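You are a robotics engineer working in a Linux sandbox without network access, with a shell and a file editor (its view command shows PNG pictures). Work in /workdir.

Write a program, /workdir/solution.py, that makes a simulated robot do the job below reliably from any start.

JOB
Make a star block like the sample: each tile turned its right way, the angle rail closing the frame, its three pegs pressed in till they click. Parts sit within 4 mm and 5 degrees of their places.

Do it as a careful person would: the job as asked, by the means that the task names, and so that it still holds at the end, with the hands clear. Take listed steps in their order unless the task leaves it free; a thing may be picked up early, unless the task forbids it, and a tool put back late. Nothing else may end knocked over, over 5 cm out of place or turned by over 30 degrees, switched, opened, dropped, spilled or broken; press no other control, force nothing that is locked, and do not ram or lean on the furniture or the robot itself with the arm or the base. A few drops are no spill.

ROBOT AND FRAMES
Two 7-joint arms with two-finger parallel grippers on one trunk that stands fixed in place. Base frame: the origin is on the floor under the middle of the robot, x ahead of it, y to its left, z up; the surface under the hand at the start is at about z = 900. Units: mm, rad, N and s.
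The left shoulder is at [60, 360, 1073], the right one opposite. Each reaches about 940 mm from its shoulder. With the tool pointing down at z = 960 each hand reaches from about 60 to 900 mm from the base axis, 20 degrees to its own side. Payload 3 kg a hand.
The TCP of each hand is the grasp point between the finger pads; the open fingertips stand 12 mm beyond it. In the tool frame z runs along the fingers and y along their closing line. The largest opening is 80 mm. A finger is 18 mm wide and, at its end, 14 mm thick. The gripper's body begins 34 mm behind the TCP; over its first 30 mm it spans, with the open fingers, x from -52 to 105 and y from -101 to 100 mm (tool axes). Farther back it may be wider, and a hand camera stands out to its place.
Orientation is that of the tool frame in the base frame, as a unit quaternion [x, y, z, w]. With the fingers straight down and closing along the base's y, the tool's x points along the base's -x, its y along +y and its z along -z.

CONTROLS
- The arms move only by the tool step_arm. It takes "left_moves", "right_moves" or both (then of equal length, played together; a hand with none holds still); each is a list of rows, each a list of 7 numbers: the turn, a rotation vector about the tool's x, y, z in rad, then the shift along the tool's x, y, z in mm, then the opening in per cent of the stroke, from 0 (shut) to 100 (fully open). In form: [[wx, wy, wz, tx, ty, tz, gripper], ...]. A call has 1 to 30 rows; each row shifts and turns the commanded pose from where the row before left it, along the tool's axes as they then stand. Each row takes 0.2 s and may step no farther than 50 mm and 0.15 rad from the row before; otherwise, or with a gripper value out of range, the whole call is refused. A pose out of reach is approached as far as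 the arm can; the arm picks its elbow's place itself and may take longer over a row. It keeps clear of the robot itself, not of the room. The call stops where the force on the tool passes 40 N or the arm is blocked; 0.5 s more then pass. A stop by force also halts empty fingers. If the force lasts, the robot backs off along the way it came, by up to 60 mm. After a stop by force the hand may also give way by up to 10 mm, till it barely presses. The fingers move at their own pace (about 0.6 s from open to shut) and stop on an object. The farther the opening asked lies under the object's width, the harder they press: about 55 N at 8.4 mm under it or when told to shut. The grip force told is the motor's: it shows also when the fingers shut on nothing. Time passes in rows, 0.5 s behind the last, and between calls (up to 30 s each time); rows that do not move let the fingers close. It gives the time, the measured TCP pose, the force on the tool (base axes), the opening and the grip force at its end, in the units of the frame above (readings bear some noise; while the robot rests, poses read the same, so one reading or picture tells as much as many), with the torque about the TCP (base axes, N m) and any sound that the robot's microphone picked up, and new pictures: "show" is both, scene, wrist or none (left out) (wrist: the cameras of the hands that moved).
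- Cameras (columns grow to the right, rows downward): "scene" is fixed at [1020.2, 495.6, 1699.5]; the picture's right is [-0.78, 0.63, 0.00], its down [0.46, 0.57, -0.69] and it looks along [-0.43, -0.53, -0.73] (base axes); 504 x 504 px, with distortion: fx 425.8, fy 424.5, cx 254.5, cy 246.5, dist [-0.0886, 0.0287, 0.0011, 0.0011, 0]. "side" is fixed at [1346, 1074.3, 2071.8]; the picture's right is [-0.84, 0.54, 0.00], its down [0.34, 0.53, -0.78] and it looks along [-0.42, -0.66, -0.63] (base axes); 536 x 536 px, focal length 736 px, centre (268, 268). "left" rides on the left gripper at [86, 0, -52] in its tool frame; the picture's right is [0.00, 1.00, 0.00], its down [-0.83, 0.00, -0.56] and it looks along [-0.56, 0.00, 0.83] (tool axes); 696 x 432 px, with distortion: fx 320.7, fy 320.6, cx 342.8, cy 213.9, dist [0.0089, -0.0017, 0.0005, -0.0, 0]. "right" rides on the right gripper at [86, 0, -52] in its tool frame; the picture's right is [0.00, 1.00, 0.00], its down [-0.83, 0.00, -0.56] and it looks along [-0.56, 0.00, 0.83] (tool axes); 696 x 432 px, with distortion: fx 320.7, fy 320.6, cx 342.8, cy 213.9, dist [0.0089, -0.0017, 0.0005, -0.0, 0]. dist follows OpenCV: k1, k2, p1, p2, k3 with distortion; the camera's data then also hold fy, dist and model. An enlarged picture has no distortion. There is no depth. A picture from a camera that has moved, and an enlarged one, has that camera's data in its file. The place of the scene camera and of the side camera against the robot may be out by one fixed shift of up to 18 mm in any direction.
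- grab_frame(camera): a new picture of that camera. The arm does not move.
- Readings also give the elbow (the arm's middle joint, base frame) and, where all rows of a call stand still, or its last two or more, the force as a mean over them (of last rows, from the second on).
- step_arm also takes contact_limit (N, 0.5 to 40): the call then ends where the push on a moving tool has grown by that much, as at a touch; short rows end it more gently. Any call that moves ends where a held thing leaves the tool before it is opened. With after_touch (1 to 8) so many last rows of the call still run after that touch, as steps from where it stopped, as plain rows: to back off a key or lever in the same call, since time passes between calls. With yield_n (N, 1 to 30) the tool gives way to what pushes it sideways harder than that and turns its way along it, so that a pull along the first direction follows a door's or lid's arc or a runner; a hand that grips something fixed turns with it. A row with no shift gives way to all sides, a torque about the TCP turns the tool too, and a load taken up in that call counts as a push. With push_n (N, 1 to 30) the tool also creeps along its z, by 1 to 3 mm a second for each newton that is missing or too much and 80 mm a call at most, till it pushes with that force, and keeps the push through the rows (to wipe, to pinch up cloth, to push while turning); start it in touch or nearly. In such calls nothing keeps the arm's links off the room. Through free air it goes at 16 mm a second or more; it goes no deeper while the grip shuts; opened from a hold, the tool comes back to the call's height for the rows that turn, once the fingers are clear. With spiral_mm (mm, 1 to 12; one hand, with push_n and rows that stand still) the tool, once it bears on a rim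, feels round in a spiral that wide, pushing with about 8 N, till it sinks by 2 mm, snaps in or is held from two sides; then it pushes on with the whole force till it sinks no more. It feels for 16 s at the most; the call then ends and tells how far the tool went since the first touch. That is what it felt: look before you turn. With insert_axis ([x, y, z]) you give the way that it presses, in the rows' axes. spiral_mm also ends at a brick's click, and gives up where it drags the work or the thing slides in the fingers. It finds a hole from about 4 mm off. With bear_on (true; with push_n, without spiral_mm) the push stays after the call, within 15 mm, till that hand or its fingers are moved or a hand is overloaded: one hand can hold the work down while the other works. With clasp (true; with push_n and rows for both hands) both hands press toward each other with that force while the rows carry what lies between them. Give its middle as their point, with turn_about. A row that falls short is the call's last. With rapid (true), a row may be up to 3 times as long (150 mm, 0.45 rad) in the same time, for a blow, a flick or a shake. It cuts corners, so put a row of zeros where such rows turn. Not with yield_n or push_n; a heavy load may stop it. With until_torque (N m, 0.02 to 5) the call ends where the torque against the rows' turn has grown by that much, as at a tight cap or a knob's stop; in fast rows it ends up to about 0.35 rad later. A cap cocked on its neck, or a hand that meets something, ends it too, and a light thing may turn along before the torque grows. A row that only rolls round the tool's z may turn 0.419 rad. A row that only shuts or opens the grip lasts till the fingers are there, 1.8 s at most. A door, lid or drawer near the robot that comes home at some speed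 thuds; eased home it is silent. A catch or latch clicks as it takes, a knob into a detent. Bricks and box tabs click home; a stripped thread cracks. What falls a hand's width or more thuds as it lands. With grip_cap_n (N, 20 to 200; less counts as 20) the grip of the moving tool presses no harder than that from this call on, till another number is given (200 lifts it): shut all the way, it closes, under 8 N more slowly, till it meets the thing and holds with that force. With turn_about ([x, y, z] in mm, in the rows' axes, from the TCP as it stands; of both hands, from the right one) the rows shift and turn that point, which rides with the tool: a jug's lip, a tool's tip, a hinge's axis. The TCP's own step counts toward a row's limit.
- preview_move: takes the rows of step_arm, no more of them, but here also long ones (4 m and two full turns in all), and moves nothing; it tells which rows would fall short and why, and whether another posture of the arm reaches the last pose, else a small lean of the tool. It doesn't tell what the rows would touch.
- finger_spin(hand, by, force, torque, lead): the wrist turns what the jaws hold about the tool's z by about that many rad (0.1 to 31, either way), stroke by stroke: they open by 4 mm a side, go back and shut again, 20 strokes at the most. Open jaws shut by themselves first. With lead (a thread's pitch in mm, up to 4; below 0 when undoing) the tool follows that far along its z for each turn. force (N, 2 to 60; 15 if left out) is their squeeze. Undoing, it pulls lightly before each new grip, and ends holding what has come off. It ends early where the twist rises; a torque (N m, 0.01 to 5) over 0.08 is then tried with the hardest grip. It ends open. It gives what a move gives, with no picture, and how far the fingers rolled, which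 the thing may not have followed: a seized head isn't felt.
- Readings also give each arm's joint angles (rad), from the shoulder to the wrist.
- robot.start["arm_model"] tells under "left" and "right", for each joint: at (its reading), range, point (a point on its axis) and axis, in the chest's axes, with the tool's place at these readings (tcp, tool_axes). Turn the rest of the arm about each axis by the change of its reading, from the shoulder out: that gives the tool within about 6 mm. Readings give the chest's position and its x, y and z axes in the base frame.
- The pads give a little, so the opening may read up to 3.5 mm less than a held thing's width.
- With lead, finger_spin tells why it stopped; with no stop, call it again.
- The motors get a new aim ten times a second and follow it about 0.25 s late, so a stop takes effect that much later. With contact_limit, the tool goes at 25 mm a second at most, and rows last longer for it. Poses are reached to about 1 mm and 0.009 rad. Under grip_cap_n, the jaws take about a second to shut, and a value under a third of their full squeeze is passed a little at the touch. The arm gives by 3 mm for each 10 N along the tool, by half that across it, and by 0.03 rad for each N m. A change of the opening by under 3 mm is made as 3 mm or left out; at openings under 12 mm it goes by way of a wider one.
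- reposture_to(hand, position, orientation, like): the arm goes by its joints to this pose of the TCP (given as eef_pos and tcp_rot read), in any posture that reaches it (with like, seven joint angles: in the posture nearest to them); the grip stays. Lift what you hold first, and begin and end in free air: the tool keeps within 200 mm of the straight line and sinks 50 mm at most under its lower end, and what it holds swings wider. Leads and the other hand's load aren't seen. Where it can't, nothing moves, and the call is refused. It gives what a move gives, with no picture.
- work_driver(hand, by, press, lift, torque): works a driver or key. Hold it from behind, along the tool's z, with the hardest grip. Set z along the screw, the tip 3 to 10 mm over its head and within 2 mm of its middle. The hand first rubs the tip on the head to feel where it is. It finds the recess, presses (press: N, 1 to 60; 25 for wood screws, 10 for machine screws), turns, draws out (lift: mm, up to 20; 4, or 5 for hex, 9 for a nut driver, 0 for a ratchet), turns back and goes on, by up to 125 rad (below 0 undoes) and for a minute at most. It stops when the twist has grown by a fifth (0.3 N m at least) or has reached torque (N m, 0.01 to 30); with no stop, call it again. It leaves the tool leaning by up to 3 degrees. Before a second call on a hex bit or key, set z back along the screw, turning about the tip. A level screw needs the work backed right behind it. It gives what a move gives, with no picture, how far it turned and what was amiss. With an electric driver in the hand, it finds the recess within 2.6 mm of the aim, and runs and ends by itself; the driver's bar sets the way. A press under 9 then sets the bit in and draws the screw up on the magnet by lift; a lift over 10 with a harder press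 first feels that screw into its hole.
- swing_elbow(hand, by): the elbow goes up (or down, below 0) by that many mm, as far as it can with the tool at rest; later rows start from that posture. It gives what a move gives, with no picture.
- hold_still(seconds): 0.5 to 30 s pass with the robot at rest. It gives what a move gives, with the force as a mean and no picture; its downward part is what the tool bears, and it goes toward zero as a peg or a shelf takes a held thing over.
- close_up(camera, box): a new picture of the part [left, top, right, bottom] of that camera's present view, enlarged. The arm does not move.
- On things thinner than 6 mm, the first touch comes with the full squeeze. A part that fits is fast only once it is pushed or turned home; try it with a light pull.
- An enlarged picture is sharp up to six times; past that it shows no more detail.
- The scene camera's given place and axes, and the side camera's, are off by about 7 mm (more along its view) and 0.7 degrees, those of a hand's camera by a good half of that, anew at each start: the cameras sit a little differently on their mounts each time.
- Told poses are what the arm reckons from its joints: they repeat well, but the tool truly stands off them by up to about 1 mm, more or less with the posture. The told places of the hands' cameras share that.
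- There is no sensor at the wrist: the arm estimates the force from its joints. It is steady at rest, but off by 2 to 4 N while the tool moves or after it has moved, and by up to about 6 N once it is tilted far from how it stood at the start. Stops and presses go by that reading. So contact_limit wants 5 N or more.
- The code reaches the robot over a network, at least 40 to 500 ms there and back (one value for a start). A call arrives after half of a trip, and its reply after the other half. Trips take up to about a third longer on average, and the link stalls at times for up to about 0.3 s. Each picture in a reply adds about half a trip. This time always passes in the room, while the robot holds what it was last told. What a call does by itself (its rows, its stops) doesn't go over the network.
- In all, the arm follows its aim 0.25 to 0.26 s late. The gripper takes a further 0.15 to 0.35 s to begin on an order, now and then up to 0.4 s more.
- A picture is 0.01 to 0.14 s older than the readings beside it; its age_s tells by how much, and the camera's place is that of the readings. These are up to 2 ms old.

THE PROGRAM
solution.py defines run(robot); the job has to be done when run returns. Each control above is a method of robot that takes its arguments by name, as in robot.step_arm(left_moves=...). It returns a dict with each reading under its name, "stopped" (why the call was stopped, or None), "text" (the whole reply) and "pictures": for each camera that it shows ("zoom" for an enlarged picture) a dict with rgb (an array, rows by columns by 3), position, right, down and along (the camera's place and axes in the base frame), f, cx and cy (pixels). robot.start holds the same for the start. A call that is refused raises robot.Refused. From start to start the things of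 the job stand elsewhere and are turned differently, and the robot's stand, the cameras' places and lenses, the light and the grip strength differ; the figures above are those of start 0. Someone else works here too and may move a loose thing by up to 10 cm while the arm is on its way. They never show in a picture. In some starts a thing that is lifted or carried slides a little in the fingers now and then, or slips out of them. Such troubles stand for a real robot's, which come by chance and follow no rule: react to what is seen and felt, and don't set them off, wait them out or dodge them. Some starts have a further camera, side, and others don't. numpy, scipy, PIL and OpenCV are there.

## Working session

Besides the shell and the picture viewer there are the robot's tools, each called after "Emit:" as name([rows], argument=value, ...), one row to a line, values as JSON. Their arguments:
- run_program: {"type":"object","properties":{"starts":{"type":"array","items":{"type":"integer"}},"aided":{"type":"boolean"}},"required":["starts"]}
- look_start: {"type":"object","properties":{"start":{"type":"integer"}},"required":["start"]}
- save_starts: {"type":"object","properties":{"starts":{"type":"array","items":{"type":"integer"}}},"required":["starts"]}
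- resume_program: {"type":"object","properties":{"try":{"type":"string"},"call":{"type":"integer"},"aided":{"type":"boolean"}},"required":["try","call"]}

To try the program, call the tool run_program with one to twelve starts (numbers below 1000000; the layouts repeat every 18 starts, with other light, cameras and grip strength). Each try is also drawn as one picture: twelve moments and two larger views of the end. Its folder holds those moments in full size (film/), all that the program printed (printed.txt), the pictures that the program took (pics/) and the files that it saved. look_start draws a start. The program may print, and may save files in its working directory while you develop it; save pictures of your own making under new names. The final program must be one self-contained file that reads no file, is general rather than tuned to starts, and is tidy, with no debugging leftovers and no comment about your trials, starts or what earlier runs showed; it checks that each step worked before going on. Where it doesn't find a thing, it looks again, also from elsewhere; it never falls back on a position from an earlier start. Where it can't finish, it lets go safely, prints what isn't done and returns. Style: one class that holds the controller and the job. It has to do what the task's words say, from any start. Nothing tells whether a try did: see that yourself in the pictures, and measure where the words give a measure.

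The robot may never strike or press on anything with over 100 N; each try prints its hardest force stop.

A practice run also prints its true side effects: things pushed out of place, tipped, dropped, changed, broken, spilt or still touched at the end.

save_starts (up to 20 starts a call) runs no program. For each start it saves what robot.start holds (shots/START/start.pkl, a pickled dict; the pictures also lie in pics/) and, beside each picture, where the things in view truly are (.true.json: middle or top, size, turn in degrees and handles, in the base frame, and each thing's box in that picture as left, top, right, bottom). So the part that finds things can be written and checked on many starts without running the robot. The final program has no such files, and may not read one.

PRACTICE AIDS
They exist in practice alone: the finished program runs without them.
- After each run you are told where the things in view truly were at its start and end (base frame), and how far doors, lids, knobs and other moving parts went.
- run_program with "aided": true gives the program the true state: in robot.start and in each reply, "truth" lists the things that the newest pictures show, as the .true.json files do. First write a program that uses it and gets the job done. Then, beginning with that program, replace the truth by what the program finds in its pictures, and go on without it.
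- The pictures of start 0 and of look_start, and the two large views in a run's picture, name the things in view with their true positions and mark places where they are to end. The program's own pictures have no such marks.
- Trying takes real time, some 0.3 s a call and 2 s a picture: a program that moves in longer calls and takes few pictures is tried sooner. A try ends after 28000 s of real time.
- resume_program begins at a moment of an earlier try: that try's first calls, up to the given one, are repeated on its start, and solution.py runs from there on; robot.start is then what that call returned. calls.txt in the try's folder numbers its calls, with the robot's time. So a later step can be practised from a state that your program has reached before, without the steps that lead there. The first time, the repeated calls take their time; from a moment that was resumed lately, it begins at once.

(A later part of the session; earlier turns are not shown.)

View /workdir/dev/a.png

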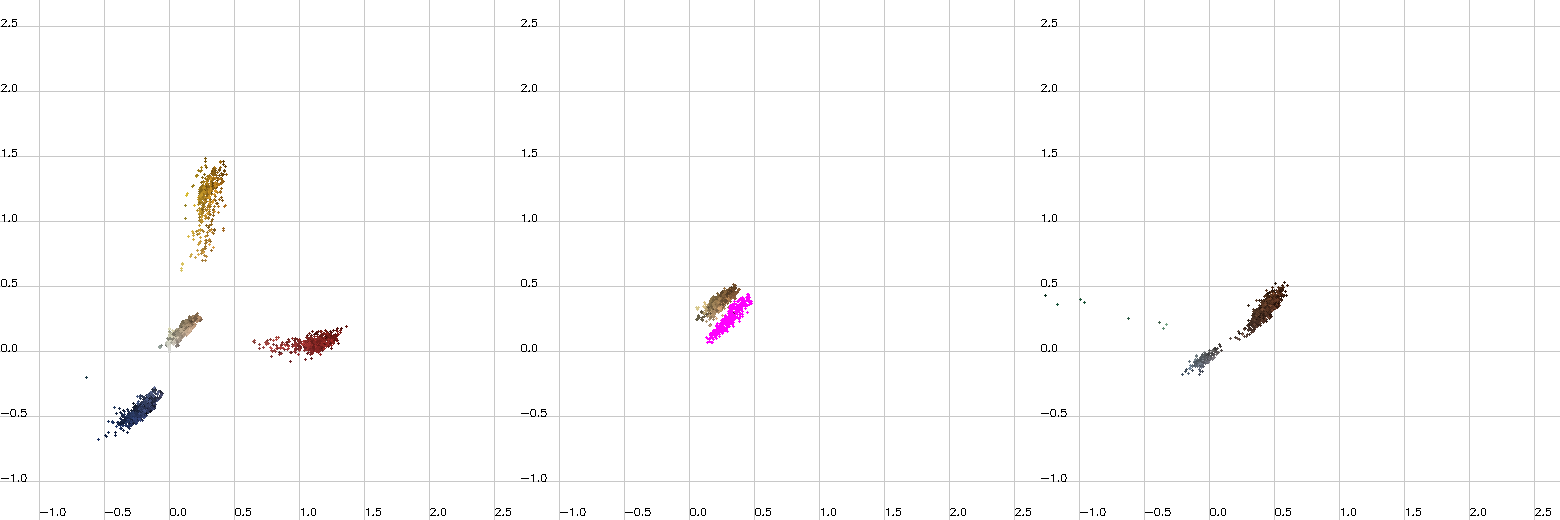

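```bash
cd /workdir && ls -la . src dev runs | head -100
```

```text
.:
total 64
drwxr-xr-x  8 agent agent  4096 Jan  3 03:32 .
drwxr-xr-x 22 root  root   4096 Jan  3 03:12 ..
drwxr-xr-x  2 agent agent  4096 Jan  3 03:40 dev
drwxr-xr-x  2 agent agent  4096 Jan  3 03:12 pics
drwxr-xr-x 17 agent agent  4096 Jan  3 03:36 runs
drwxr-xr-x 20 agent agent  4096 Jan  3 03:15 shots
-rw-r--r--  1 agent agent 24643 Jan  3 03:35 solution.py
drwxr-xr-x  2 agent agent  4096 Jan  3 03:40 src
drwxr-xr-x  3 agent agent  4096 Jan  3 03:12 start0

dev:
total 155288
drwxr-xr-x 2 agent agent      4096 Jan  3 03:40 .
drwxr-xr-x 8 agent agent      4096 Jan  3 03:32 ..
-rw-r--r-- 1 agent agent     67687 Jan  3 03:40 a.png
-rw-r--r-- 1 agent agent   1624000 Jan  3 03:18 b.png
-rw-r--r-- 1 agent agent      3797 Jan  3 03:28 ba.py
-rw-r--r-- 1 agent agent      1419 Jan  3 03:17 base.py
-rw-r--r-- 1 agent agent      1715 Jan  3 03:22 cam.py
-rw-r--r-- 1 agent agent 149360391 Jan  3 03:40 data.pkl
-rw-r--r-- 1 agent agent      1239 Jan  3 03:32 lib.py
-rw-r--r-- 1 agent agent   2717328 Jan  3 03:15 m_right0.png
-rw-r--r-- 1 agent agent   2592064 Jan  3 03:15 m_right1.png
-rw-r--r-- 1 agent agent   2596324 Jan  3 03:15 m_right2.png
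-rw-r--r-- 1 agent agent       981 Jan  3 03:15 mont.py
-rw-r--r-- 1 agent agent       650 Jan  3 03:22 sheet.py
-rw-r--r-- 1 agent agent      1166 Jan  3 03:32 t1.py
-rw-r--r-- 1 agent agent      1034 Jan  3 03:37 t2.py
-rw-r--r-- 1 agent agent      1020 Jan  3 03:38 t3.py
-rw-r--r-- 1 agent agent      2112 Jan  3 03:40 t4.py

runs:
total 68
drwxr-xr-x 17 agent agent 4096 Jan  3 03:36 .
drwxr-xr-x  8 agent agent 4096 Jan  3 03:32 ..
drwxr-xr-x  3 agent agent 4096 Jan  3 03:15 002_start1
drwxr-xr-x  4 agent agent 4096 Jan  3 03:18 003_start2
drwxr-xr-x  4 agent agent 4096 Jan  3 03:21 004_start2
drwxr-xr-x  4 agent agent 4096 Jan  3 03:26 005_start2
drwxr-xr-x  4 agent agent 4096 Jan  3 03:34 006_start0
drwxr-xr-x  4 agent agent 4096 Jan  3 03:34 006_start3
drwxr-xr-x  4 agent agent 4096 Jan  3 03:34 006_start5
drwxr-xr-x  4 agent agent 4096 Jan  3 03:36 007_start1
drwxr-xr-x  4 agent agent 4096 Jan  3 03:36 007_start12
drwxr-xr-x  4 agent agent 4096 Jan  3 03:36 007_start13
drwxr-xr-x  4 agent agent 4096 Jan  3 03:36 007_start14
drwxr-xr-x  4 agent agent 4096 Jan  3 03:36 007_start17
drwxr-xr-x  4 agent agent 4096 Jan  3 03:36 007_start26
drwxr-xr-x  4 agent agent 4096 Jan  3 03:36 007_start29
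drwxr-xr-x  4 agent agent 4096 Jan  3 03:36 007_start43

src:
total 36
drwxr-xr-x 2 agent agent  4096 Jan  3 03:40 .
drwxr-xr-x 8 agent agent  4096 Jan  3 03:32 ..
-rw-r--r-- 1 agent agent  5969 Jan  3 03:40 head.py
-rw-r--r-- 1 agent agent  6103 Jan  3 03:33 motion.py
-rw-r--r-- 1 agent agent 11654 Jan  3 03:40 vision.py
```

```bash
cd /workdir && cat src/head.py src/vision.py
```

```text
"""Lay a star block like the sample, close its frame with the angle rail and press in the pegs.

Lengths are in mm, angles in degrees. A pose is a 4 x 4 matrix in the base frame. A stance is a pose
of a hand written as [x, y, z, yaw, pitch, roll], in which all angles are zero with the fingers down.
"""
import itertools
from types import SimpleNamespace

import cv2
import numpy as np
from scipy.ndimage import gaussian_filter1d
from scipy.optimize import least_squares
from scipy.spatial.transform import Rotation

# The parts. Each has its frame on its underside, with z up.
TABLE_Z, MAT_Z = 900.0, 903.0
TILE, TILE_H, TILE_PITCH = 40.0, 16.0, 40.3
BOARD, INNER, FLOOR_H = 99.15, 81.4, 14.0       # half widths; the fixed rails are at +x and +y
RAIL_W, RAIL_H, RAIL_LEG = 18.0, 14.0, 170.5    # from the corner hole, the legs run along +x and +y
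RAIL_HOLES = np.array([[0.0, 0.0], [0.0, 151.4], [151.4, 0.0]])
RAIL_SEAT = -90.15                              # x and y of the corner hole on the board
HOLDER, HOLDER_H, PEG_SPACING = (18.0, 70.0), 22.0, 50.0
HEAD_R, HEAD_H, SHAFT_R, SHAFT_H = 7.5, 16.0, 3.7, 22.0

# The hand, in the tool frame.
TIP, FINGER_W, FINGER_T, STROKE = 12.3, 18.0, 14.0, 80.0
CAMERA = np.array([[0, -0.829, -0.559, 86], [1, 0, 0, 0], [0, -0.559, 0.829, -52], [0, 0, 0, 1]])
FINGERS_DOWN = np.diag([-1.0, 1.0, -1.0, 1.0])


# ---------------------------------------------------------------- geometry

def frame(x=0.0, y=0.0, z=0.0, yaw=0.0, pitch=0.0, roll=0.0):
    pose = np.eye(4)
    pose[:3, :3] = Rotation.from_euler("ZYX", [yaw, pitch, roll], degrees=True).as_matrix()
    pose[:3, 3] = x, y, z
    return pose


def coords(pose):
    """The six numbers that frame() takes."""
    return np.r_[pose[:3, 3], Rotation.from_matrix(pose[:3, :3]).as_euler("ZYX", degrees=True)]


def inverse(pose):
    return np.linalg.inv(pose)


def place(pose, points):
    return np.asarray(points, float) @ pose[:3, :3].T + pose[:3, 3]


def wrap(angle, period=360.0):
    return (angle + period / 2) % period - period / 2


def tool_pose(stance):
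    x, y, z, yaw, pitch, roll = stance
    return frame(x, y, z, yaw, pitch, -roll) @ FINGERS_DOWN


def stance_of(pose, near_yaw):
    x, y, z, yaw, pitch, roll = coords(pose @ FINGERS_DOWN)
    return np.array([x, y, z, near_yaw + wrap(yaw - near_yaw), pitch, -roll])


def raised(stance, by):
    return np.asarray(stance, float) + [0, 0, by, 0, 0, 0]


def segments(points, piece):
    """Cut a polyline into pieces of about that length, sparing its corners."""
    points, out = np.asarray(points, float), []
    for a, b in zip(points[:-1], points[1:]):
        length = np.linalg.norm(b - a)
        cuts = np.linspace(1.0, length - 1.0, max(1, round(length / piece)) + 1)
        cuts = a + np.outer(cuts, (b - a) / length)
        out.append(np.stack([cuts[:-1], cuts[1:]], 1))
    return np.concatenate(out)


def outline(corners, z, piece):
    return segments([(x, y, z) for x, y in [*corners, corners[0]]], piece)


def circle(x, y, z, radius, sides=10):
    turn = np.linspace(0, 2 * np.pi, sides + 1)
    radius = radius / np.cos(0.8 * np.pi / sides)
    ring = np.c_[x + radius * np.cos(turn), y + radius * np.sin(turn), np.full(sides + 1, z)]
    return np.stack([ring[:-1], ring[1:]], 1)


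def prism(corners, height, piece):
    posts = [segments([(x, y, 0), (x, y, height)], piece) for x, y in corners]
    return np.concatenate([outline(corners, height, piece), outline(corners, 0, piece), *posts])


def rectangle(x, y):
    return [(x, y), (-x, y), (-x, -y), (x, -y)]


def shape(edges, boxes, top=None, top_z=0.0):
    """A part's look: its edges in short pieces, its body as boxes, and the outline to search for."""
    return SimpleNamespace(edges=np.concatenate(edges), boxes=np.array(boxes, float),
                           top=top, top_z=top_z)


def tile_shape(halved):
    half = TILE / 2
    corners = rectangle(half, half)
    edges = [prism(corners, TILE_H, 7.5)]
    if halved:
        edges.append(segments([(-half, half, TILE_H), (half, -half, TILE_H)], 7.5))
    return shape(edges, [[(-half, -half, 0), (half, half, TILE_H)]], corners, TILE_H)


def board_shape():
    b, i, low, high = BOARD, INNER, FLOOR_H, FLOOR_H + RAIL_H
    floor = [(i, i), (-b, i), (-b, -b), (i, -b)]
    rails = [(b, b), (-b, b), (-b, i), (i, i), (i, -b), (b, -b)]
    edges = [outline(floor, low, 12), outline(rails, high, 12), outline(rectangle(b, b), 0, 12)]
    edges += [circle(x, y, low, 4.1, 8) for x, y in RAIL_HOLES + RAIL_SEAT]
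    boxes = [[(-b, -b, 0), (b, b, low)], [(i, -b, 0), (b, b, high)], [(-b, i, 0), (b, b, high)]]
    return shape(edges, boxes, floor, low)


def rail_shape():
    w, leg = RAIL_W / 2, RAIL_LEG
    corners = [(-w, -w), (leg, -w), (leg, w), (w, w), (w, leg), (-w, leg)]
    edges = [prism(corners, RAIL_H, 12)] + [circle(x, y, RAIL_H, 4.5, 8) for x, y in RAIL_HOLES]
    boxes = [[(-w, -w, 0), (leg, w, RAIL_H)], [(-w, -w, 0), (w, leg, RAIL_H)]]
    return shape(edges, boxes, corners, RAIL_H)


def holder_shape():
    x, y = HOLDER
    return shape([prism(rectangle(x, y), HOLDER_H, 9)], [[(-x, -y, 0), (x, y, HOLDER_H)]],
                 rectangle(x, y), HOLDER_H)


PLAIN_TILE, HALVED_TILE = tile_shape(False), tile_shape(True)
BOARD_SHAPE, RAIL_SHAPE, HOLDER_SHAPE = board_shape(), rail_shape(), holder_shape()


def solids(body, pose, margin=0.0):
    """A part's boxes as (base-to-part transform, low corner, high corner)."""
    back = inverse(pose)
    return [(back, low - margin, high + margin) for low, high in body.boxes]


def finger_boxes(width):
    boxes = []
    for side in (1, -1):
        pad = sorted([side * width / 2, side * (width / 2 + FINGER_T)])
        shank = sorted([side * (width / 2 + 5), side * (width / 2 + 29)])
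        boxes += [[(-FINGER_W / 2, pad[0], -10), (FINGER_W / 2, pad[1], TIP)],
                  [(-11, shank[0], -36), (11, shank[1], -10)]]
    return SimpleNamespace(boxes=np.array(boxes, float))


# ---------------------------------------------------------------- vision

def make_view(picture, tool, mount, width):
    """A hand camera's picture, its told place corrected by the mount's error (tool frame)."""
    told = np.eye(4)
    told[:3] = np.c_[picture["right"], picture["down"], picture["along"], picture["position"]]
    camera = tool @ mount @ inverse(tool) @ told
    return SimpleNamespace(
        image=np.asarray(picture["rgb"], np.float32), tool=tool, told=told, camera=camera,
        eye=camera[:3, 3], focal=np.array([picture["f"], picture.get("fy", picture["f"])]),
        centre=np.array([picture["cx"], picture["cy"]]), dist=picture.get("dist", np.zeros(5)),
        fingers=solids(finger_boxes(width), tool, 1.5))


def project(view, points, camera=None):
    local = place(inverse(view.camera if camera is None else camera), points)
    x, y = np.moveaxis(local[..., :2] / np.maximum(local[..., 2:], 1.0), -1, 0)
    k1, k2, p1, p2 = view.dist[:4]
    r2 = np.minimum(x * x + y * y, 3.0)
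    radial = 1 + k1 * r2 + k2 * r2 * r2
    bent = np.stack([x * radial + 2 * p1 * x * y + p2 * (r2 + 2 * x * x),
                     y * radial + 2 * p2 * x * y + p1 * (r2 + 2 * y * y)], -1)
    return bent * view.focal + view.centre


def sample(image, pixels):
    grid = pixels.reshape(-1, pixels.shape[-2], 2).astype(np.float32)
    values = cv2.remap(image, grid, None, cv2.INTER_LINEAR, borderMode=cv2.BORDER_REPLICATE)
    return values.reshape(*pixels.shape[:-1], -1)


def in_sight(view, points, blinds=(), border=3):
    """Which points lie in the picture with no finger or other solid before them."""
    pixels = project(view, points)
    size = np.array(view.image.shape[1::-1])
    seen = np.all((pixels > border) & (pixels < size - 1 - border), -1)
    for back, low, high in [*view.fingers, *blinds]:
        start, end = place(back, view.eye), place(back, points)
        step = np.where(np.abs(end - start) < 1e-6, 1e-6, end - start)
        near, far = (low - start) / step, (high - start) / step
        enter, leave = np.minimum(near, far).max(-1), np.maximum(near, far).min(-1)
        seen &= ~((enter < leave) & (enter < 1) & (leave > 0))
    return seen


def contrast(change):
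    """The size of a relative change of colour; hue counts more than shade, which shadows alter."""
    shade = change.mean(-1, keepdims=True)
    return np.sqrt(shade[..., 0] ** 2 + 2.5 * ((change - shade) ** 2).sum(-1))


def edge_profiles(view, ends, span):
    """For each projected piece of edge, the edge strength at offsets up to span pixels across it."""
    along = ends[:, 1] - ends[:, 0]
    normal = along[:, ::-1] * [-1, 1] / (np.linalg.norm(along, axis=1, keepdims=True) + 1e-9)
    count = int(2 * (span + 6))
    offsets = np.arange(-count, count + 1) / 2
    spots = ends[:, None, 0] + np.linspace(0.1, 0.9, 7)[:, None] * along[:, None]
    colours = sample(view.image, spots[:, :, None] + offsets[:, None] * normal[:, None, None]).mean(1)
    slope = 2 * gaussian_filter1d(colours, 1.8, axis=1, order=1)
    strength = contrast(slope / (gaussian_filter1d(colours, 8.0, axis=1) + 15))
    return normal, offsets[10:-10], strength[:, 10:-10]


def sensitivity(view, pose, points, normal):
    """Pixels that the points move along their normals for each of the six coordinates."""
    base = project(view, place(pose, points))
    moved = [project(view, place(pose @ frame(*step), points)) for step in 0.05 * np.eye(6)]
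    return np.stack([((each - base) * normal).sum(1) / 0.05 for each in moved], 1)


def fit(view, body, pose, reach, blinds=()):
    """Snap a part's edges onto the picture.

    reach gives, for each coordinate in the part's frame, how far it may be off. The result holds the
    pose, the share of visible edges that were found there, and those edge points.
    """
    reach = np.array(reach, float)
    free = np.flatnonzero(reach)
    result = SimpleNamespace(pose=pose, quality=0.0, count=0)
    drift = np.zeros(len(free))
    for scale, window in ((1.0, None), (0.3, None), (0, 2.5), (0, 1.5), (0, 1.5)):
        ends = project(view, place(pose, body.edges))
        middles = body.edges.mean(1)
        usable = in_sight(view, place(pose, middles), [*blinds, *solids(body, pose, -0.4)], 6)
        usable &= np.linalg.norm(ends[:, 1] - ends[:, 0], axis=1) > 1.5
        if usable.sum() < 8:
            return result
        ends, middles = ends[usable], middles[usable]
        normal = edge_profiles(view, ends, 0)[0]
        gain = sensitivity(view, pose, middles, normal)[:, free]
        if window is None:
            step = best_shift(view, ends, gain, scale * reach[free])
        else:
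            _, offsets, strength = edge_profiles(view, ends, window)
            offset, weight = nearest_edges(offsets, strength)
            step = np.zeros(len(free))
            stiffness = 0.5 / reach[free] ** 2
            for _ in range(4):
                trust = weight / (1 + ((offset - gain @ step) / 0.6) ** 2)
                step = np.linalg.solve(gain.T @ (trust[:, None] * gain) + np.diag(stiffness),
                                       gain.T @ (trust * offset) - stiffness * drift)
        drift += step
        pose = pose @ frame(*np.bincount(free, step, 6))
    found = (weight > 0.3) & (np.abs(offset - gain @ step) < 1.1)
    return SimpleNamespace(pose=pose, quality=found.mean(), count=int(found.sum()),
                           points=middles[found], normal=normal[found],
                           pixels=(ends.mean(1) + offset[:, None] * normal)[found])


def best_shift(view, ends, gain, reach):
    """Search a grid of pose changes for the one that puts the most pieces on edges."""
    spans = np.percentile(np.abs(gain), 85, axis=0) * reach
    cell = 1.0
    while np.prod(2 * np.round(spans / cell) + 1) > 9000:
        cell *= 1.15
    axes = [np.linspace(-r, r, 2 * n + 1) if n else [0.0]
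            for r, n in zip(reach, np.round(spans / cell).astype(int))]
    steps = np.stack(np.meshgrid(*axes, indexing="ij"), -1).reshape(-1, len(reach))
    moves = steps @ gain.T
    _, offsets, strength = edge_profiles(view, ends, min(np.abs(moves).max() + 1, 120))
    merit = gaussian_filter1d(strength / (strength + 0.05), 0.9 * cell, axis=1)
    index = np.clip(np.round(2 * (moves - offsets[0])).astype(int), 0, len(offsets) - 1)
    score = merit[np.arange(len(ends)), index].mean(1)
    return steps[np.argmax(score - 0.01 * ((steps / reach) ** 2).sum(1))]


def nearest_edges(offsets, strength):
    """Each profile's best peak, with a weight that is zero where it has none."""
    inner = strength[:, 1:-1]
    peaks = np.where((inner >= strength[:, :-2]) & (inner > strength[:, 2:]), inner, 0)
    best = np.argmax(np.sqrt(peaks) / (1 + (offsets[1:-1] / 2.5) ** 2), 1)
    rows = np.arange(len(best))
    before, at, after = (strength[rows, best + k] for k in range(3))
    shift = np.clip(0.25 * (before - after) / np.minimum(before - 2 * at + after, -1e-9), -0.3, 0.3)
    height = peaks[rows, best]
    return offsets[best + 1] + shift, height ** 2 / (height ** 2 + 0.025 ** 2)


def plan_view(view, z, centre, radius, scale=1.5):
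    """Edge strength in 24 directions over a level plane, as if seen from straight above."""
    steps = np.arange(-radius, radius, scale)
    grid = np.stack(np.meshgrid(centre[0] + steps, centre[1] + steps, [z], indexing="ij"), -1)[:, :, 0]
    coarse = in_sight(view, grid[::3, ::3])
    seen = np.kron(coarse, np.ones((3, 3), bool))[:len(steps), :len(steps)]
    rows, columns = np.flatnonzero(seen.any(1)), np.flatnonzero(seen.any(0))
    if len(rows) < 30 or len(columns) < 30:
        return None
    window = np.s_[rows[0]:rows[-1] + 1, columns[0]:columns[-1] + 1]
    grid, seen = grid[window], seen[window]
    zoom = view.focal[0] * scale / np.linalg.norm(view.eye - grid[seen].mean(0))
    image = cv2.GaussianBlur(view.image, (0, 0), max(0.4 * zoom, 0.3))
    logs = cv2.GaussianBlur(np.log(sample(image, project(view, grid)) + 15), (0, 0), 0.8)
    shade = logs.mean(-1, keepdims=True)
    logs = shade / np.sqrt(3) + (logs - shade) * np.sqrt(2.5)
    dx, dy = np.gradient(logs.astype(np.float32), axis=(0, 1))
    maps = []
    for angle in np.radians(np.arange(24) * 7.5):
        cos, sin = np.float32(np.cos(angle)), np.float32(np.sin(angle))
        u, v = np.mgrid[-4:5, -4:5]
        line = np.exp(-((u * cos + v * sin) / 3.5) ** 2 - ((v * cos - u * sin) / 0.7) ** 2)
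        across, along = (np.linalg.norm(cv2.filter2D(part, -1, (line / line.sum()).astype(np.float32)),
                                        axis=-1) for part in (dy * cos - dx * sin, dx * cos + dy * sin))
        clean = np.maximum(across - along, 0)
        maps.append(np.where(seen, np.log(0.12 + clean / (clean + 0.06)), np.log(0.3)).astype(np.float32))
    return SimpleNamespace(maps=maps, origin=grid[0, 0], scale=scale)


def search(plan, body, symmetry, limit):
    """The likeliest level poses of a part whose top outline lies in the plan view's plane."""
    if plan is None:
        return []
    size = np.abs(np.array(body.top) - np.mean(body.top, 0)).max()
    pieces = outline(body.top, 0, max(9, size / 4))[..., :2]
    middles, runs = pieces.mean(1), pieces[:, 1] - pieces[:, 0]
    hub = middles.mean(0)
    angles = np.degrees(np.arctan2(runs[:, 1], runs[:, 0]))
    pad = int(np.linalg.norm(middles - hub, axis=1).max() / plan.scale) + 2
    slack = np.ones((3, 3) if size > 30 else (1, 1), np.uint8)
    maps = [np.pad(cv2.dilate(m, slack), pad, constant_values=np.log(0.25)) for m in plan.maps]
    rows, columns = plan.maps[0].shape
    best, best_yaw = np.full((rows, columns), -np.inf, np.float32), np.zeros((rows, columns))
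    for yaw in np.arange(0, symmetry, 7.5 if size < 30 else 2.5):
        shifts = np.round((middles - hub) @ frame(yaw=yaw)[:2, :2].T / plan.scale).astype(int) + pad
        score = np.zeros((rows, columns), np.float32)
        for (i, j), angle in zip(shifts, angles):
            score += maps[round((angle + yaw) / 7.5) % 24][i:i + rows, j:j + columns]
        best_yaw[score > best] = yaw
        best = np.maximum(best, score)
    best = np.exp(best / len(middles))
    peaks = np.argwhere((best >= cv2.dilate(best, np.ones((9, 9), np.uint8))) & (best > 0.33))
    peaks = sorted(peaks, key=lambda p: -best[tuple(p)])[:limit]
    return [frame(*(plan.origin + [i * plan.scale, j * plan.scale, -body.top_z]), best_yaw[i, j])
            @ frame(*-hub) for i, j in peaks]


def colours_at(view, points):
    return sample(view.image, project(view, np.atleast_2d(points))[None])[0]


def chroma(colours):
    """Log ratios red to green and green to blue."""
    logs = np.log(np.asarray(colours) + 8.0)
    return np.stack([logs[..., 0] - logs[..., 1], logs[..., 1] - logs[..., 2]], -1)


def calibrate(views, fits, board, trust):
    """The camera's error on its mount and the board's pose that best explain fits from several sides.

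    trust is how far the given pose of the board may be off.
    """
    def misses(x):
        mount, pose = frame(*x[:6]), board @ frame(*x[6:])
        out = [x[:6] / [5, 5, 5, 0.4, 0.4, 0.4], x[6:] / [trust, trust, 0.5, trust / 3]]
        for view, found in zip(views, fits):
            camera = view.tool @ CAMERA @ mount @ inverse(view.tool @ CAMERA) @ view.told
            pixels = project(view, place(pose, found.points), camera)
            out.append(((pixels - found.pixels) * found.normal).sum(1) / 3)
        return np.concatenate(out)

    x = least_squares(misses, np.zeros(10)).x
    spread = 3 * np.median(np.abs(misses(x)))
    return CAMERA @ frame(*x[:6]) @ inverse(CAMERA), board @ frame(*x[6:]), spread
```

```bash
cd /workdir && cat src/motion.py && cat dev/lib.py dev/t2.py dev/sheet.py && tail -70 solution.py
```

```text
# ---------------------------------------------------------------- controller and job

class StarBlock:
    def __init__(self, robot):
        self.robot, self.reading = robot, robot.start
        self.arms = {hand: self.describe_arm(hand) for hand in ("left", "right")}

    # ------------------------------------------------------------ arms

    def describe_arm(self, hand):
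        model = self.reading["arm_model"][hand]
        point, axis = np.array(model["point"]), np.array(model["axis"])
        flange = np.array(model["tcp"]) - point[5]
        back = abs(flange @ axis[6])
        twist = np.degrees(model["range"][6]) * (1 if hand == "left" else -1)
        return SimpleNamespace(
            shoulder=point[0] + self.reading["chest position"], back=back,
            aside=np.sqrt(flange @ flange - back ** 2), twist=(twist.min() + 14, twist.max() - 14),
            span=np.linalg.norm(point[3] - point[0]) + np.linalg.norm(point[5] - point[3]) - 7,
            aim=stance_of(self.tool(hand), 0.0), opening=STROKE, mount=np.eye(4))

    def tool(self, hand):
        pose = np.eye(4)
        pose[:3, :3] = Rotation.from_quat(self.reading[hand + "_tcp_rot"]).as_matrix()
        pose[:3, 3] = self.reading[hand + "_eef_pos"]
        return pose

    def overreach(self, hand, stance):
        """By how much the wrist would be too far from the shoulder."""
        arm, pose = self.arms[hand], tool_pose(stance)
        line = pose[:3, 3] - arm.back * pose[:3, 2] - arm.shoulder
        along = line @ pose[:3, 2]
        return np.hypot(along, np.sqrt(line @ line - along ** 2) - arm.aside) - arm.span

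    def reachable(self, hand, stance):
        arm, pose = self.arms[hand], tool_pose(stance)
        line = pose[:2, 3] - arm.back * pose[:2, 2] - arm.shoulder[:2]
        twist = stance[3] - np.degrees(np.arctan2(line[1], line[0]))
        return (arm.twist[0] < twist < arm.twist[1] and np.linalg.norm(line) > 280
                and self.overreach(hand, stance) < 0)

    def within_reach(self, hand, stance):
        """The stance, drawn toward the shoulder as far as the arm needs."""
        stance = np.array(stance, float)
        inward = self.arms[hand].shoulder[:2] - stance[:2]
        while self.overreach(hand, stance) > 3:
            stance[:2] += 2 * inward / np.linalg.norm(inward)
        return stance

    def send(self, hand, stances, **options):
        """Play one row for each stance. Returns why the arm stopped, or None."""
        arm = self.arms[hand]
        for first in range(0, len(stances), 30):
            rows, pose = [], tool_pose(arm.aim)
            for stance in stances[first:first + 30]:
                step, pose = inverse(pose) @ tool_pose(stance), tool_pose(stance)
                turn = Rotation.from_matrix(step[:3, :3]).as_rotvec()
                rows.append(np.r_[turn, step[:3, 3], arm.opening / STROKE * 100].tolist())
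            self.reading = self.robot.step_arm(**{hand + "_moves": rows}, **options)
            actual = stance_of(self.tool(hand), stance[3])
            miss = actual - stance
            if self.reading["stopped"] or np.abs(miss).max() > 3:
                arm.aim = actual
                return self.reading["stopped"] or "the hand fell short"
            arm.aim = stance + 0.2 * miss
        return None

    def move(self, hand, *waypoints, pace=45.0, opening=None, **options):
        """Go through the waypoints in straight lines, by at most pace mm a row."""
        arm = self.arms[hand]
        if opening is not None:
            arm.opening = float(np.clip(opening, 0, STROKE))
        stances, start = [], arm.aim
        for goal in waypoints:
            change = np.asarray(goal, float) - start
            turn = np.hypot(abs(change[3]) + 0.5 * abs(change[4]), np.hypot(*change[4:]))
            count = max(1, int(np.ceil(max(np.linalg.norm(change[:3]) / pace, turn / 8.0))))
            stances += [self.within_reach(hand, start + change * k / count) for k in range(1, count)]
            start = start + change
            stances += [start, start]
        return self.send(hand, stances, **options)

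    def grip(self, hand, opening):
        self.arms[hand].opening = float(np.clip(opening, 0, STROKE))
        self.send(hand, [self.arms[hand].aim])
        return self.reading[hand + "_width"]

    # ------------------------------------------------------------ looking

    def look(self, hand, points=None):
        """A picture from the hand's camera; with points, enlarged to the part that holds them."""
        arm, tool, width = self.arms[hand], self.tool(hand), self.reading[hand + "_width"]
        if points is None:
            picture = self.robot.grab_frame(camera=hand)["pictures"][hand]
        else:
            lens = self.robot.start["pictures"][hand]
            size = np.array(lens["rgb"].shape[1::-1])
            local = place(inverse(tool @ arm.mount @ CAMERA), points)
            pixels = local[:, :2] / local[:, 2:] * lens["f"] + [lens["cx"], lens["cy"]]
            half = size / 2 * np.clip((np.ptp(pixels, axis=0) / size).max(), 1 / 6, 0.99)
            middle = np.clip((pixels.min(0) + pixels.max(0)) / 2, half, size - half)
            box = np.r_[middle - half, middle + half].round().astype(int).tolist()
            picture = self.robot.close_up(camera=hand, box=box)["pictures"]["zoom"]
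        return make_view(picture, tool, arm.mount, width)

    def viewpoint(self, hand, point, distance, yaw=None, pitch=0.0):
        """The stance nearest to that yaw and pitch from which the camera faces the point."""
        yaw = self.arms[hand].aim[3] if yaw is None else yaw
        target = place(CAMERA, [0, -0.06 * distance, distance])
        options = itertools.product(np.arange(-300, 301, 10), np.arange(-30, 36, 5))
        for turn, lean in sorted(options, key=lambda o: abs(o[0]) / 4 + abs(o[1] - pitch)):
            stance = np.array([0, 0, 0, yaw + turn, lean, 0], float)
            stance[:3] = point - place(tool_pose(stance), target)
            if self.reachable(hand, stance):
                return stance
        return None
import sys, json, glob, pickle, time, os
import numpy as np, cv2
np.set_printoptions(precision=2,suppress=True,linewidth=160)
exec(open('/workdir/src/head.py').read()+open('/workdir/src/vision.py').read())
def start_view(s,hand='right'):
    d=pickle.load(open(f'/workdir/shots/{s}/start.pkl','rb'))
    T=np.eye(4); T[:3,:3]=Rotation.from_quat(d[hand+'_tcp_rot']).as_matrix(); T[:3,3]=d[hand+'_eef_pos']
    th={}
    for f in glob.glob(f'/workdir/shots/{s}/pics/*.true.json'):
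        for t in json.load(open(f))['things']: th[tuple(t['centre'])]=t
    return make_view(d['pictures'][hand],T,np.eye(4),80),list(th.values())
def draw(im,view,body,pose,col=(255,0,255),k=1):
    ok=in_sight(view,place(pose,body.edges.mean(1)),solids(body,pose,-0.4))
    for a,b in project(view,place(pose,body.edges[ok])):
        cv2.line(im,tuple(int(x) for x in ((a+.5)*k-.5)*16),tuple(int(x) for x in ((b+.5)*k-.5)*16),col,1,cv2.LINE_AA,4)
def show(ims,cols=2,out='/workdir/dev/a.png',w=696,h=432):
    ims=[cv2.resize(np.clip(i,0,255).astype(np.uint8),(w,h),interpolation=cv2.INTER_AREA) for i in ims]
    while len(ims)%cols: ims.append(ims[0]*0)
    cv2.imwrite(out,np.vstack([np.hstack(ims[i:i+cols]) for i in range(0,len(ims),cols)])[...,::-1])
exec(open('/workdir/dev/lib.py').read())
def remount(v,m):
    v.camera=v.tool@m@inverse(v.tool)@v.told; v.eye=v.camera[:3,3]
out={}
for f in sorted(glob.glob('runs/00[67]_*/views.pkl')):
    d=pickle.load(open(f,'rb')); V=d['views']
    for v in V.values(): v.image=v.image.astype(np.float32)
    b=[x for x in d['truth'] if 'board' in x['name']][0]['centre']; B=frame(b[0],b[1],903)
    for names in (['cal0','cal90','cal180'],['lcal-10','lcal-80']):
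        vs=[V[n] for n in names]
        fs=[fit(v,BOARD_SHAPE,B,[12,12,14,2,0,0]) for v in vs]
        fs=[fit(v,BOARD_SHAPE,x.pose,[3,3,3,1,1.5,1.5]) for v,x in zip(vs,fs)]
        m,P,r=calibrate(vs,fs,B,20 if len(names)==3 else 0.7)
        print(f[5:16],np.array([x.quality for x in fs]),coords(inverse(CAMERA)@m@CAMERA),coords(P)[:4]-[b[0],b[1],903,0],'%.2f'%r)
        for n,v in V.items():
            if (n[0] in 'lh')==(len(names)==2): remount(v,m)
    for v in V.values(): v.image=v.image.astype(np.uint8)
    out[f[14:-10]]=d
pickle.dump(out,open('dev/data.pkl','wb'))
import cv2,glob,numpy as np,sys
def sheet(fs,out,cols=2,w=696,h=432):
    ims=[]
    for f in fs:
        im=cv2.imread(f); s=min(w/im.shape[1],h/im.shape[0]); im=cv2.resize(im,None,fx=s,fy=s,interpolation=cv2.INTER_AREA)
        c=np.zeros((h,w,3),np.uint8); c[:im.shape[0],:im.shape[1]]=im[:h,:w]
        cv2.putText(c,f.split('/')[-1][:-4],(4,16),0,0.5,(255,255,255),1); ims.append(c)
    while len(ims)%cols: ims.append(ims[0]*0)
    cv2.imwrite(out,np.vstack([np.hstack(ims[i:i+cols]) for i in range(0,len(ims),cols)]))
if __name__=='__main__':
    cols=int(sys.argv[1]); w=int(sys.argv[2])
    sheet(sys.argv[3:],'dev/a.png',cols,w,w*432//696)
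            start = start + change
            stances += [start, start]
        return self.send(hand, stances, **options)

    def grip(self, hand, opening):
        self.arms[hand].opening = float(np.clip(opening, 0, STROKE))
        self.send(hand, [self.arms[hand].aim])
        return self.reading[hand + "_width"]

    # ------------------------------------------------------------ looking

    def look(self, hand, points=None):
        """A picture from the hand's camera; with points, enlarged to the part that holds them."""
        arm, tool, width = self.arms[hand], self.tool(hand), self.reading[hand + "_width"]
        if points is None:
            picture = self.robot.grab_frame(camera=hand)["pictures"][hand]
        else:
            lens = self.robot.start["pictures"][hand]
            size = np.array(lens["rgb"].shape[1::-1])
            local = place(inverse(tool @ arm.mount @ CAMERA), points)
            pixels = local[:, :2] / local[:, 2:] * lens["f"] + [lens["cx"], lens["cy"]]
            half = size / 2 * np.clip((np.ptp(pixels, axis=0) / size).max(), 1 / 6, 0.99)
            middle = np.clip((pixels.min(0) + pixels.max(0)) / 2, half, size - half)
            box = np.r_[middle - half, middle + half].round().astype(int).tolist()
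            picture = self.robot.close_up(camera=hand, box=box)["pictures"]["zoom"]
        return make_view(picture, tool, arm.mount, width)

    def viewpoint(self, hand, point, distance, yaw=None, pitch=0.0):
        """The stance nearest to that yaw and pitch from which the camera faces the point."""
        yaw = self.arms[hand].aim[3] if yaw is None else yaw
        target = place(CAMERA, [0, -0.06 * distance, distance])
        options = itertools.product(np.arange(-300, 301, 10), np.arange(-30, 36, 5))
        for turn, lean in sorted(options, key=lambda o: abs(o[0]) / 4 + abs(o[1] - pitch)):
            stance = np.array([0, 0, 0, yaw + turn, lean, 0], float)
            stance[:3] = point - place(tool_pose(stance), target)
            if self.reachable(hand, stance):
                return stance
        return None

def run(robot):
    import pickle, time
    t0=time.time()
    j=StarBlock(robot); out={}
    truth={tuple(t['centre']):t for t in robot.start['truth']}
    b=np.array([t for t in truth.values() if 'board' in t['name']][0]['centre'])
    def shot(name,hand,stance,pts=None):
        if stance is None: print('no stance',name); return
        s=j.move(hand,stance)
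        v=j.look(hand,pts); v.image=v.image.astype(np.uint8); out[name]=v
        if s: print(name,s)
    def box(c,r): return np.array(c)+[[x,y,0] for x,y in rectangle(r,r)]
    j.move('left',[420,430,1200,0,0,0])
    shot('over','right',[540,-175,1260,0,15,0])
    for yaw,pitch in ((0,5),(90,10),(180,20)):
        shot('cal%d'%yaw,'right',j.viewpoint('right',b,300,yaw,pitch),box(b,115))
    shot('sample','right',j.viewpoint('right',b+[100,-360,70],470,-70,-25))
    shot('sample2','right',j.arms['right'].aim,b+np.array([[0,-300,-20],[230,-300,-20],[0,-480,180],[230,-480,180]]))
    shot('surveyR','right',j.viewpoint('right',b+[-50,-150,0],380,0,15))
    shot('surveyL','right',j.viewpoint('right',b+[-50,150,0],380,20,15))
    tiles=sorted([t for t in truth.values() if 'board' not in t['name'] and t['centre'][0]<b[0]-140],key=lambda t:-t['centre'][1])
    for k in (1,4,7):
        c=np.array(tiles[k]['centre'])+[0,0,8]
        shot('tile%d'%k,'right',j.viewpoint('right',c,160,0 if k!=4 else 90,0))
    j.move('right',[420,-350,1200,0,0,0])
    for yaw,pitch in ((-10,0),(-80,0)):
        shot('lcal%d'%yaw,'left',j.viewpoint('left',b,330,yaw,pitch),box(b,115))
    shot('holder','left',j.viewpoint('left',b+[-190,440,10],260,0,15))
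    shot('holder2','left',j.viewpoint('left',b+[-190,440,10],170,-20,0))
    pickle.dump(dict(views=out,truth=list(truth.values())),open('views.pkl','wb'))
    print(time.time()-t0)
```

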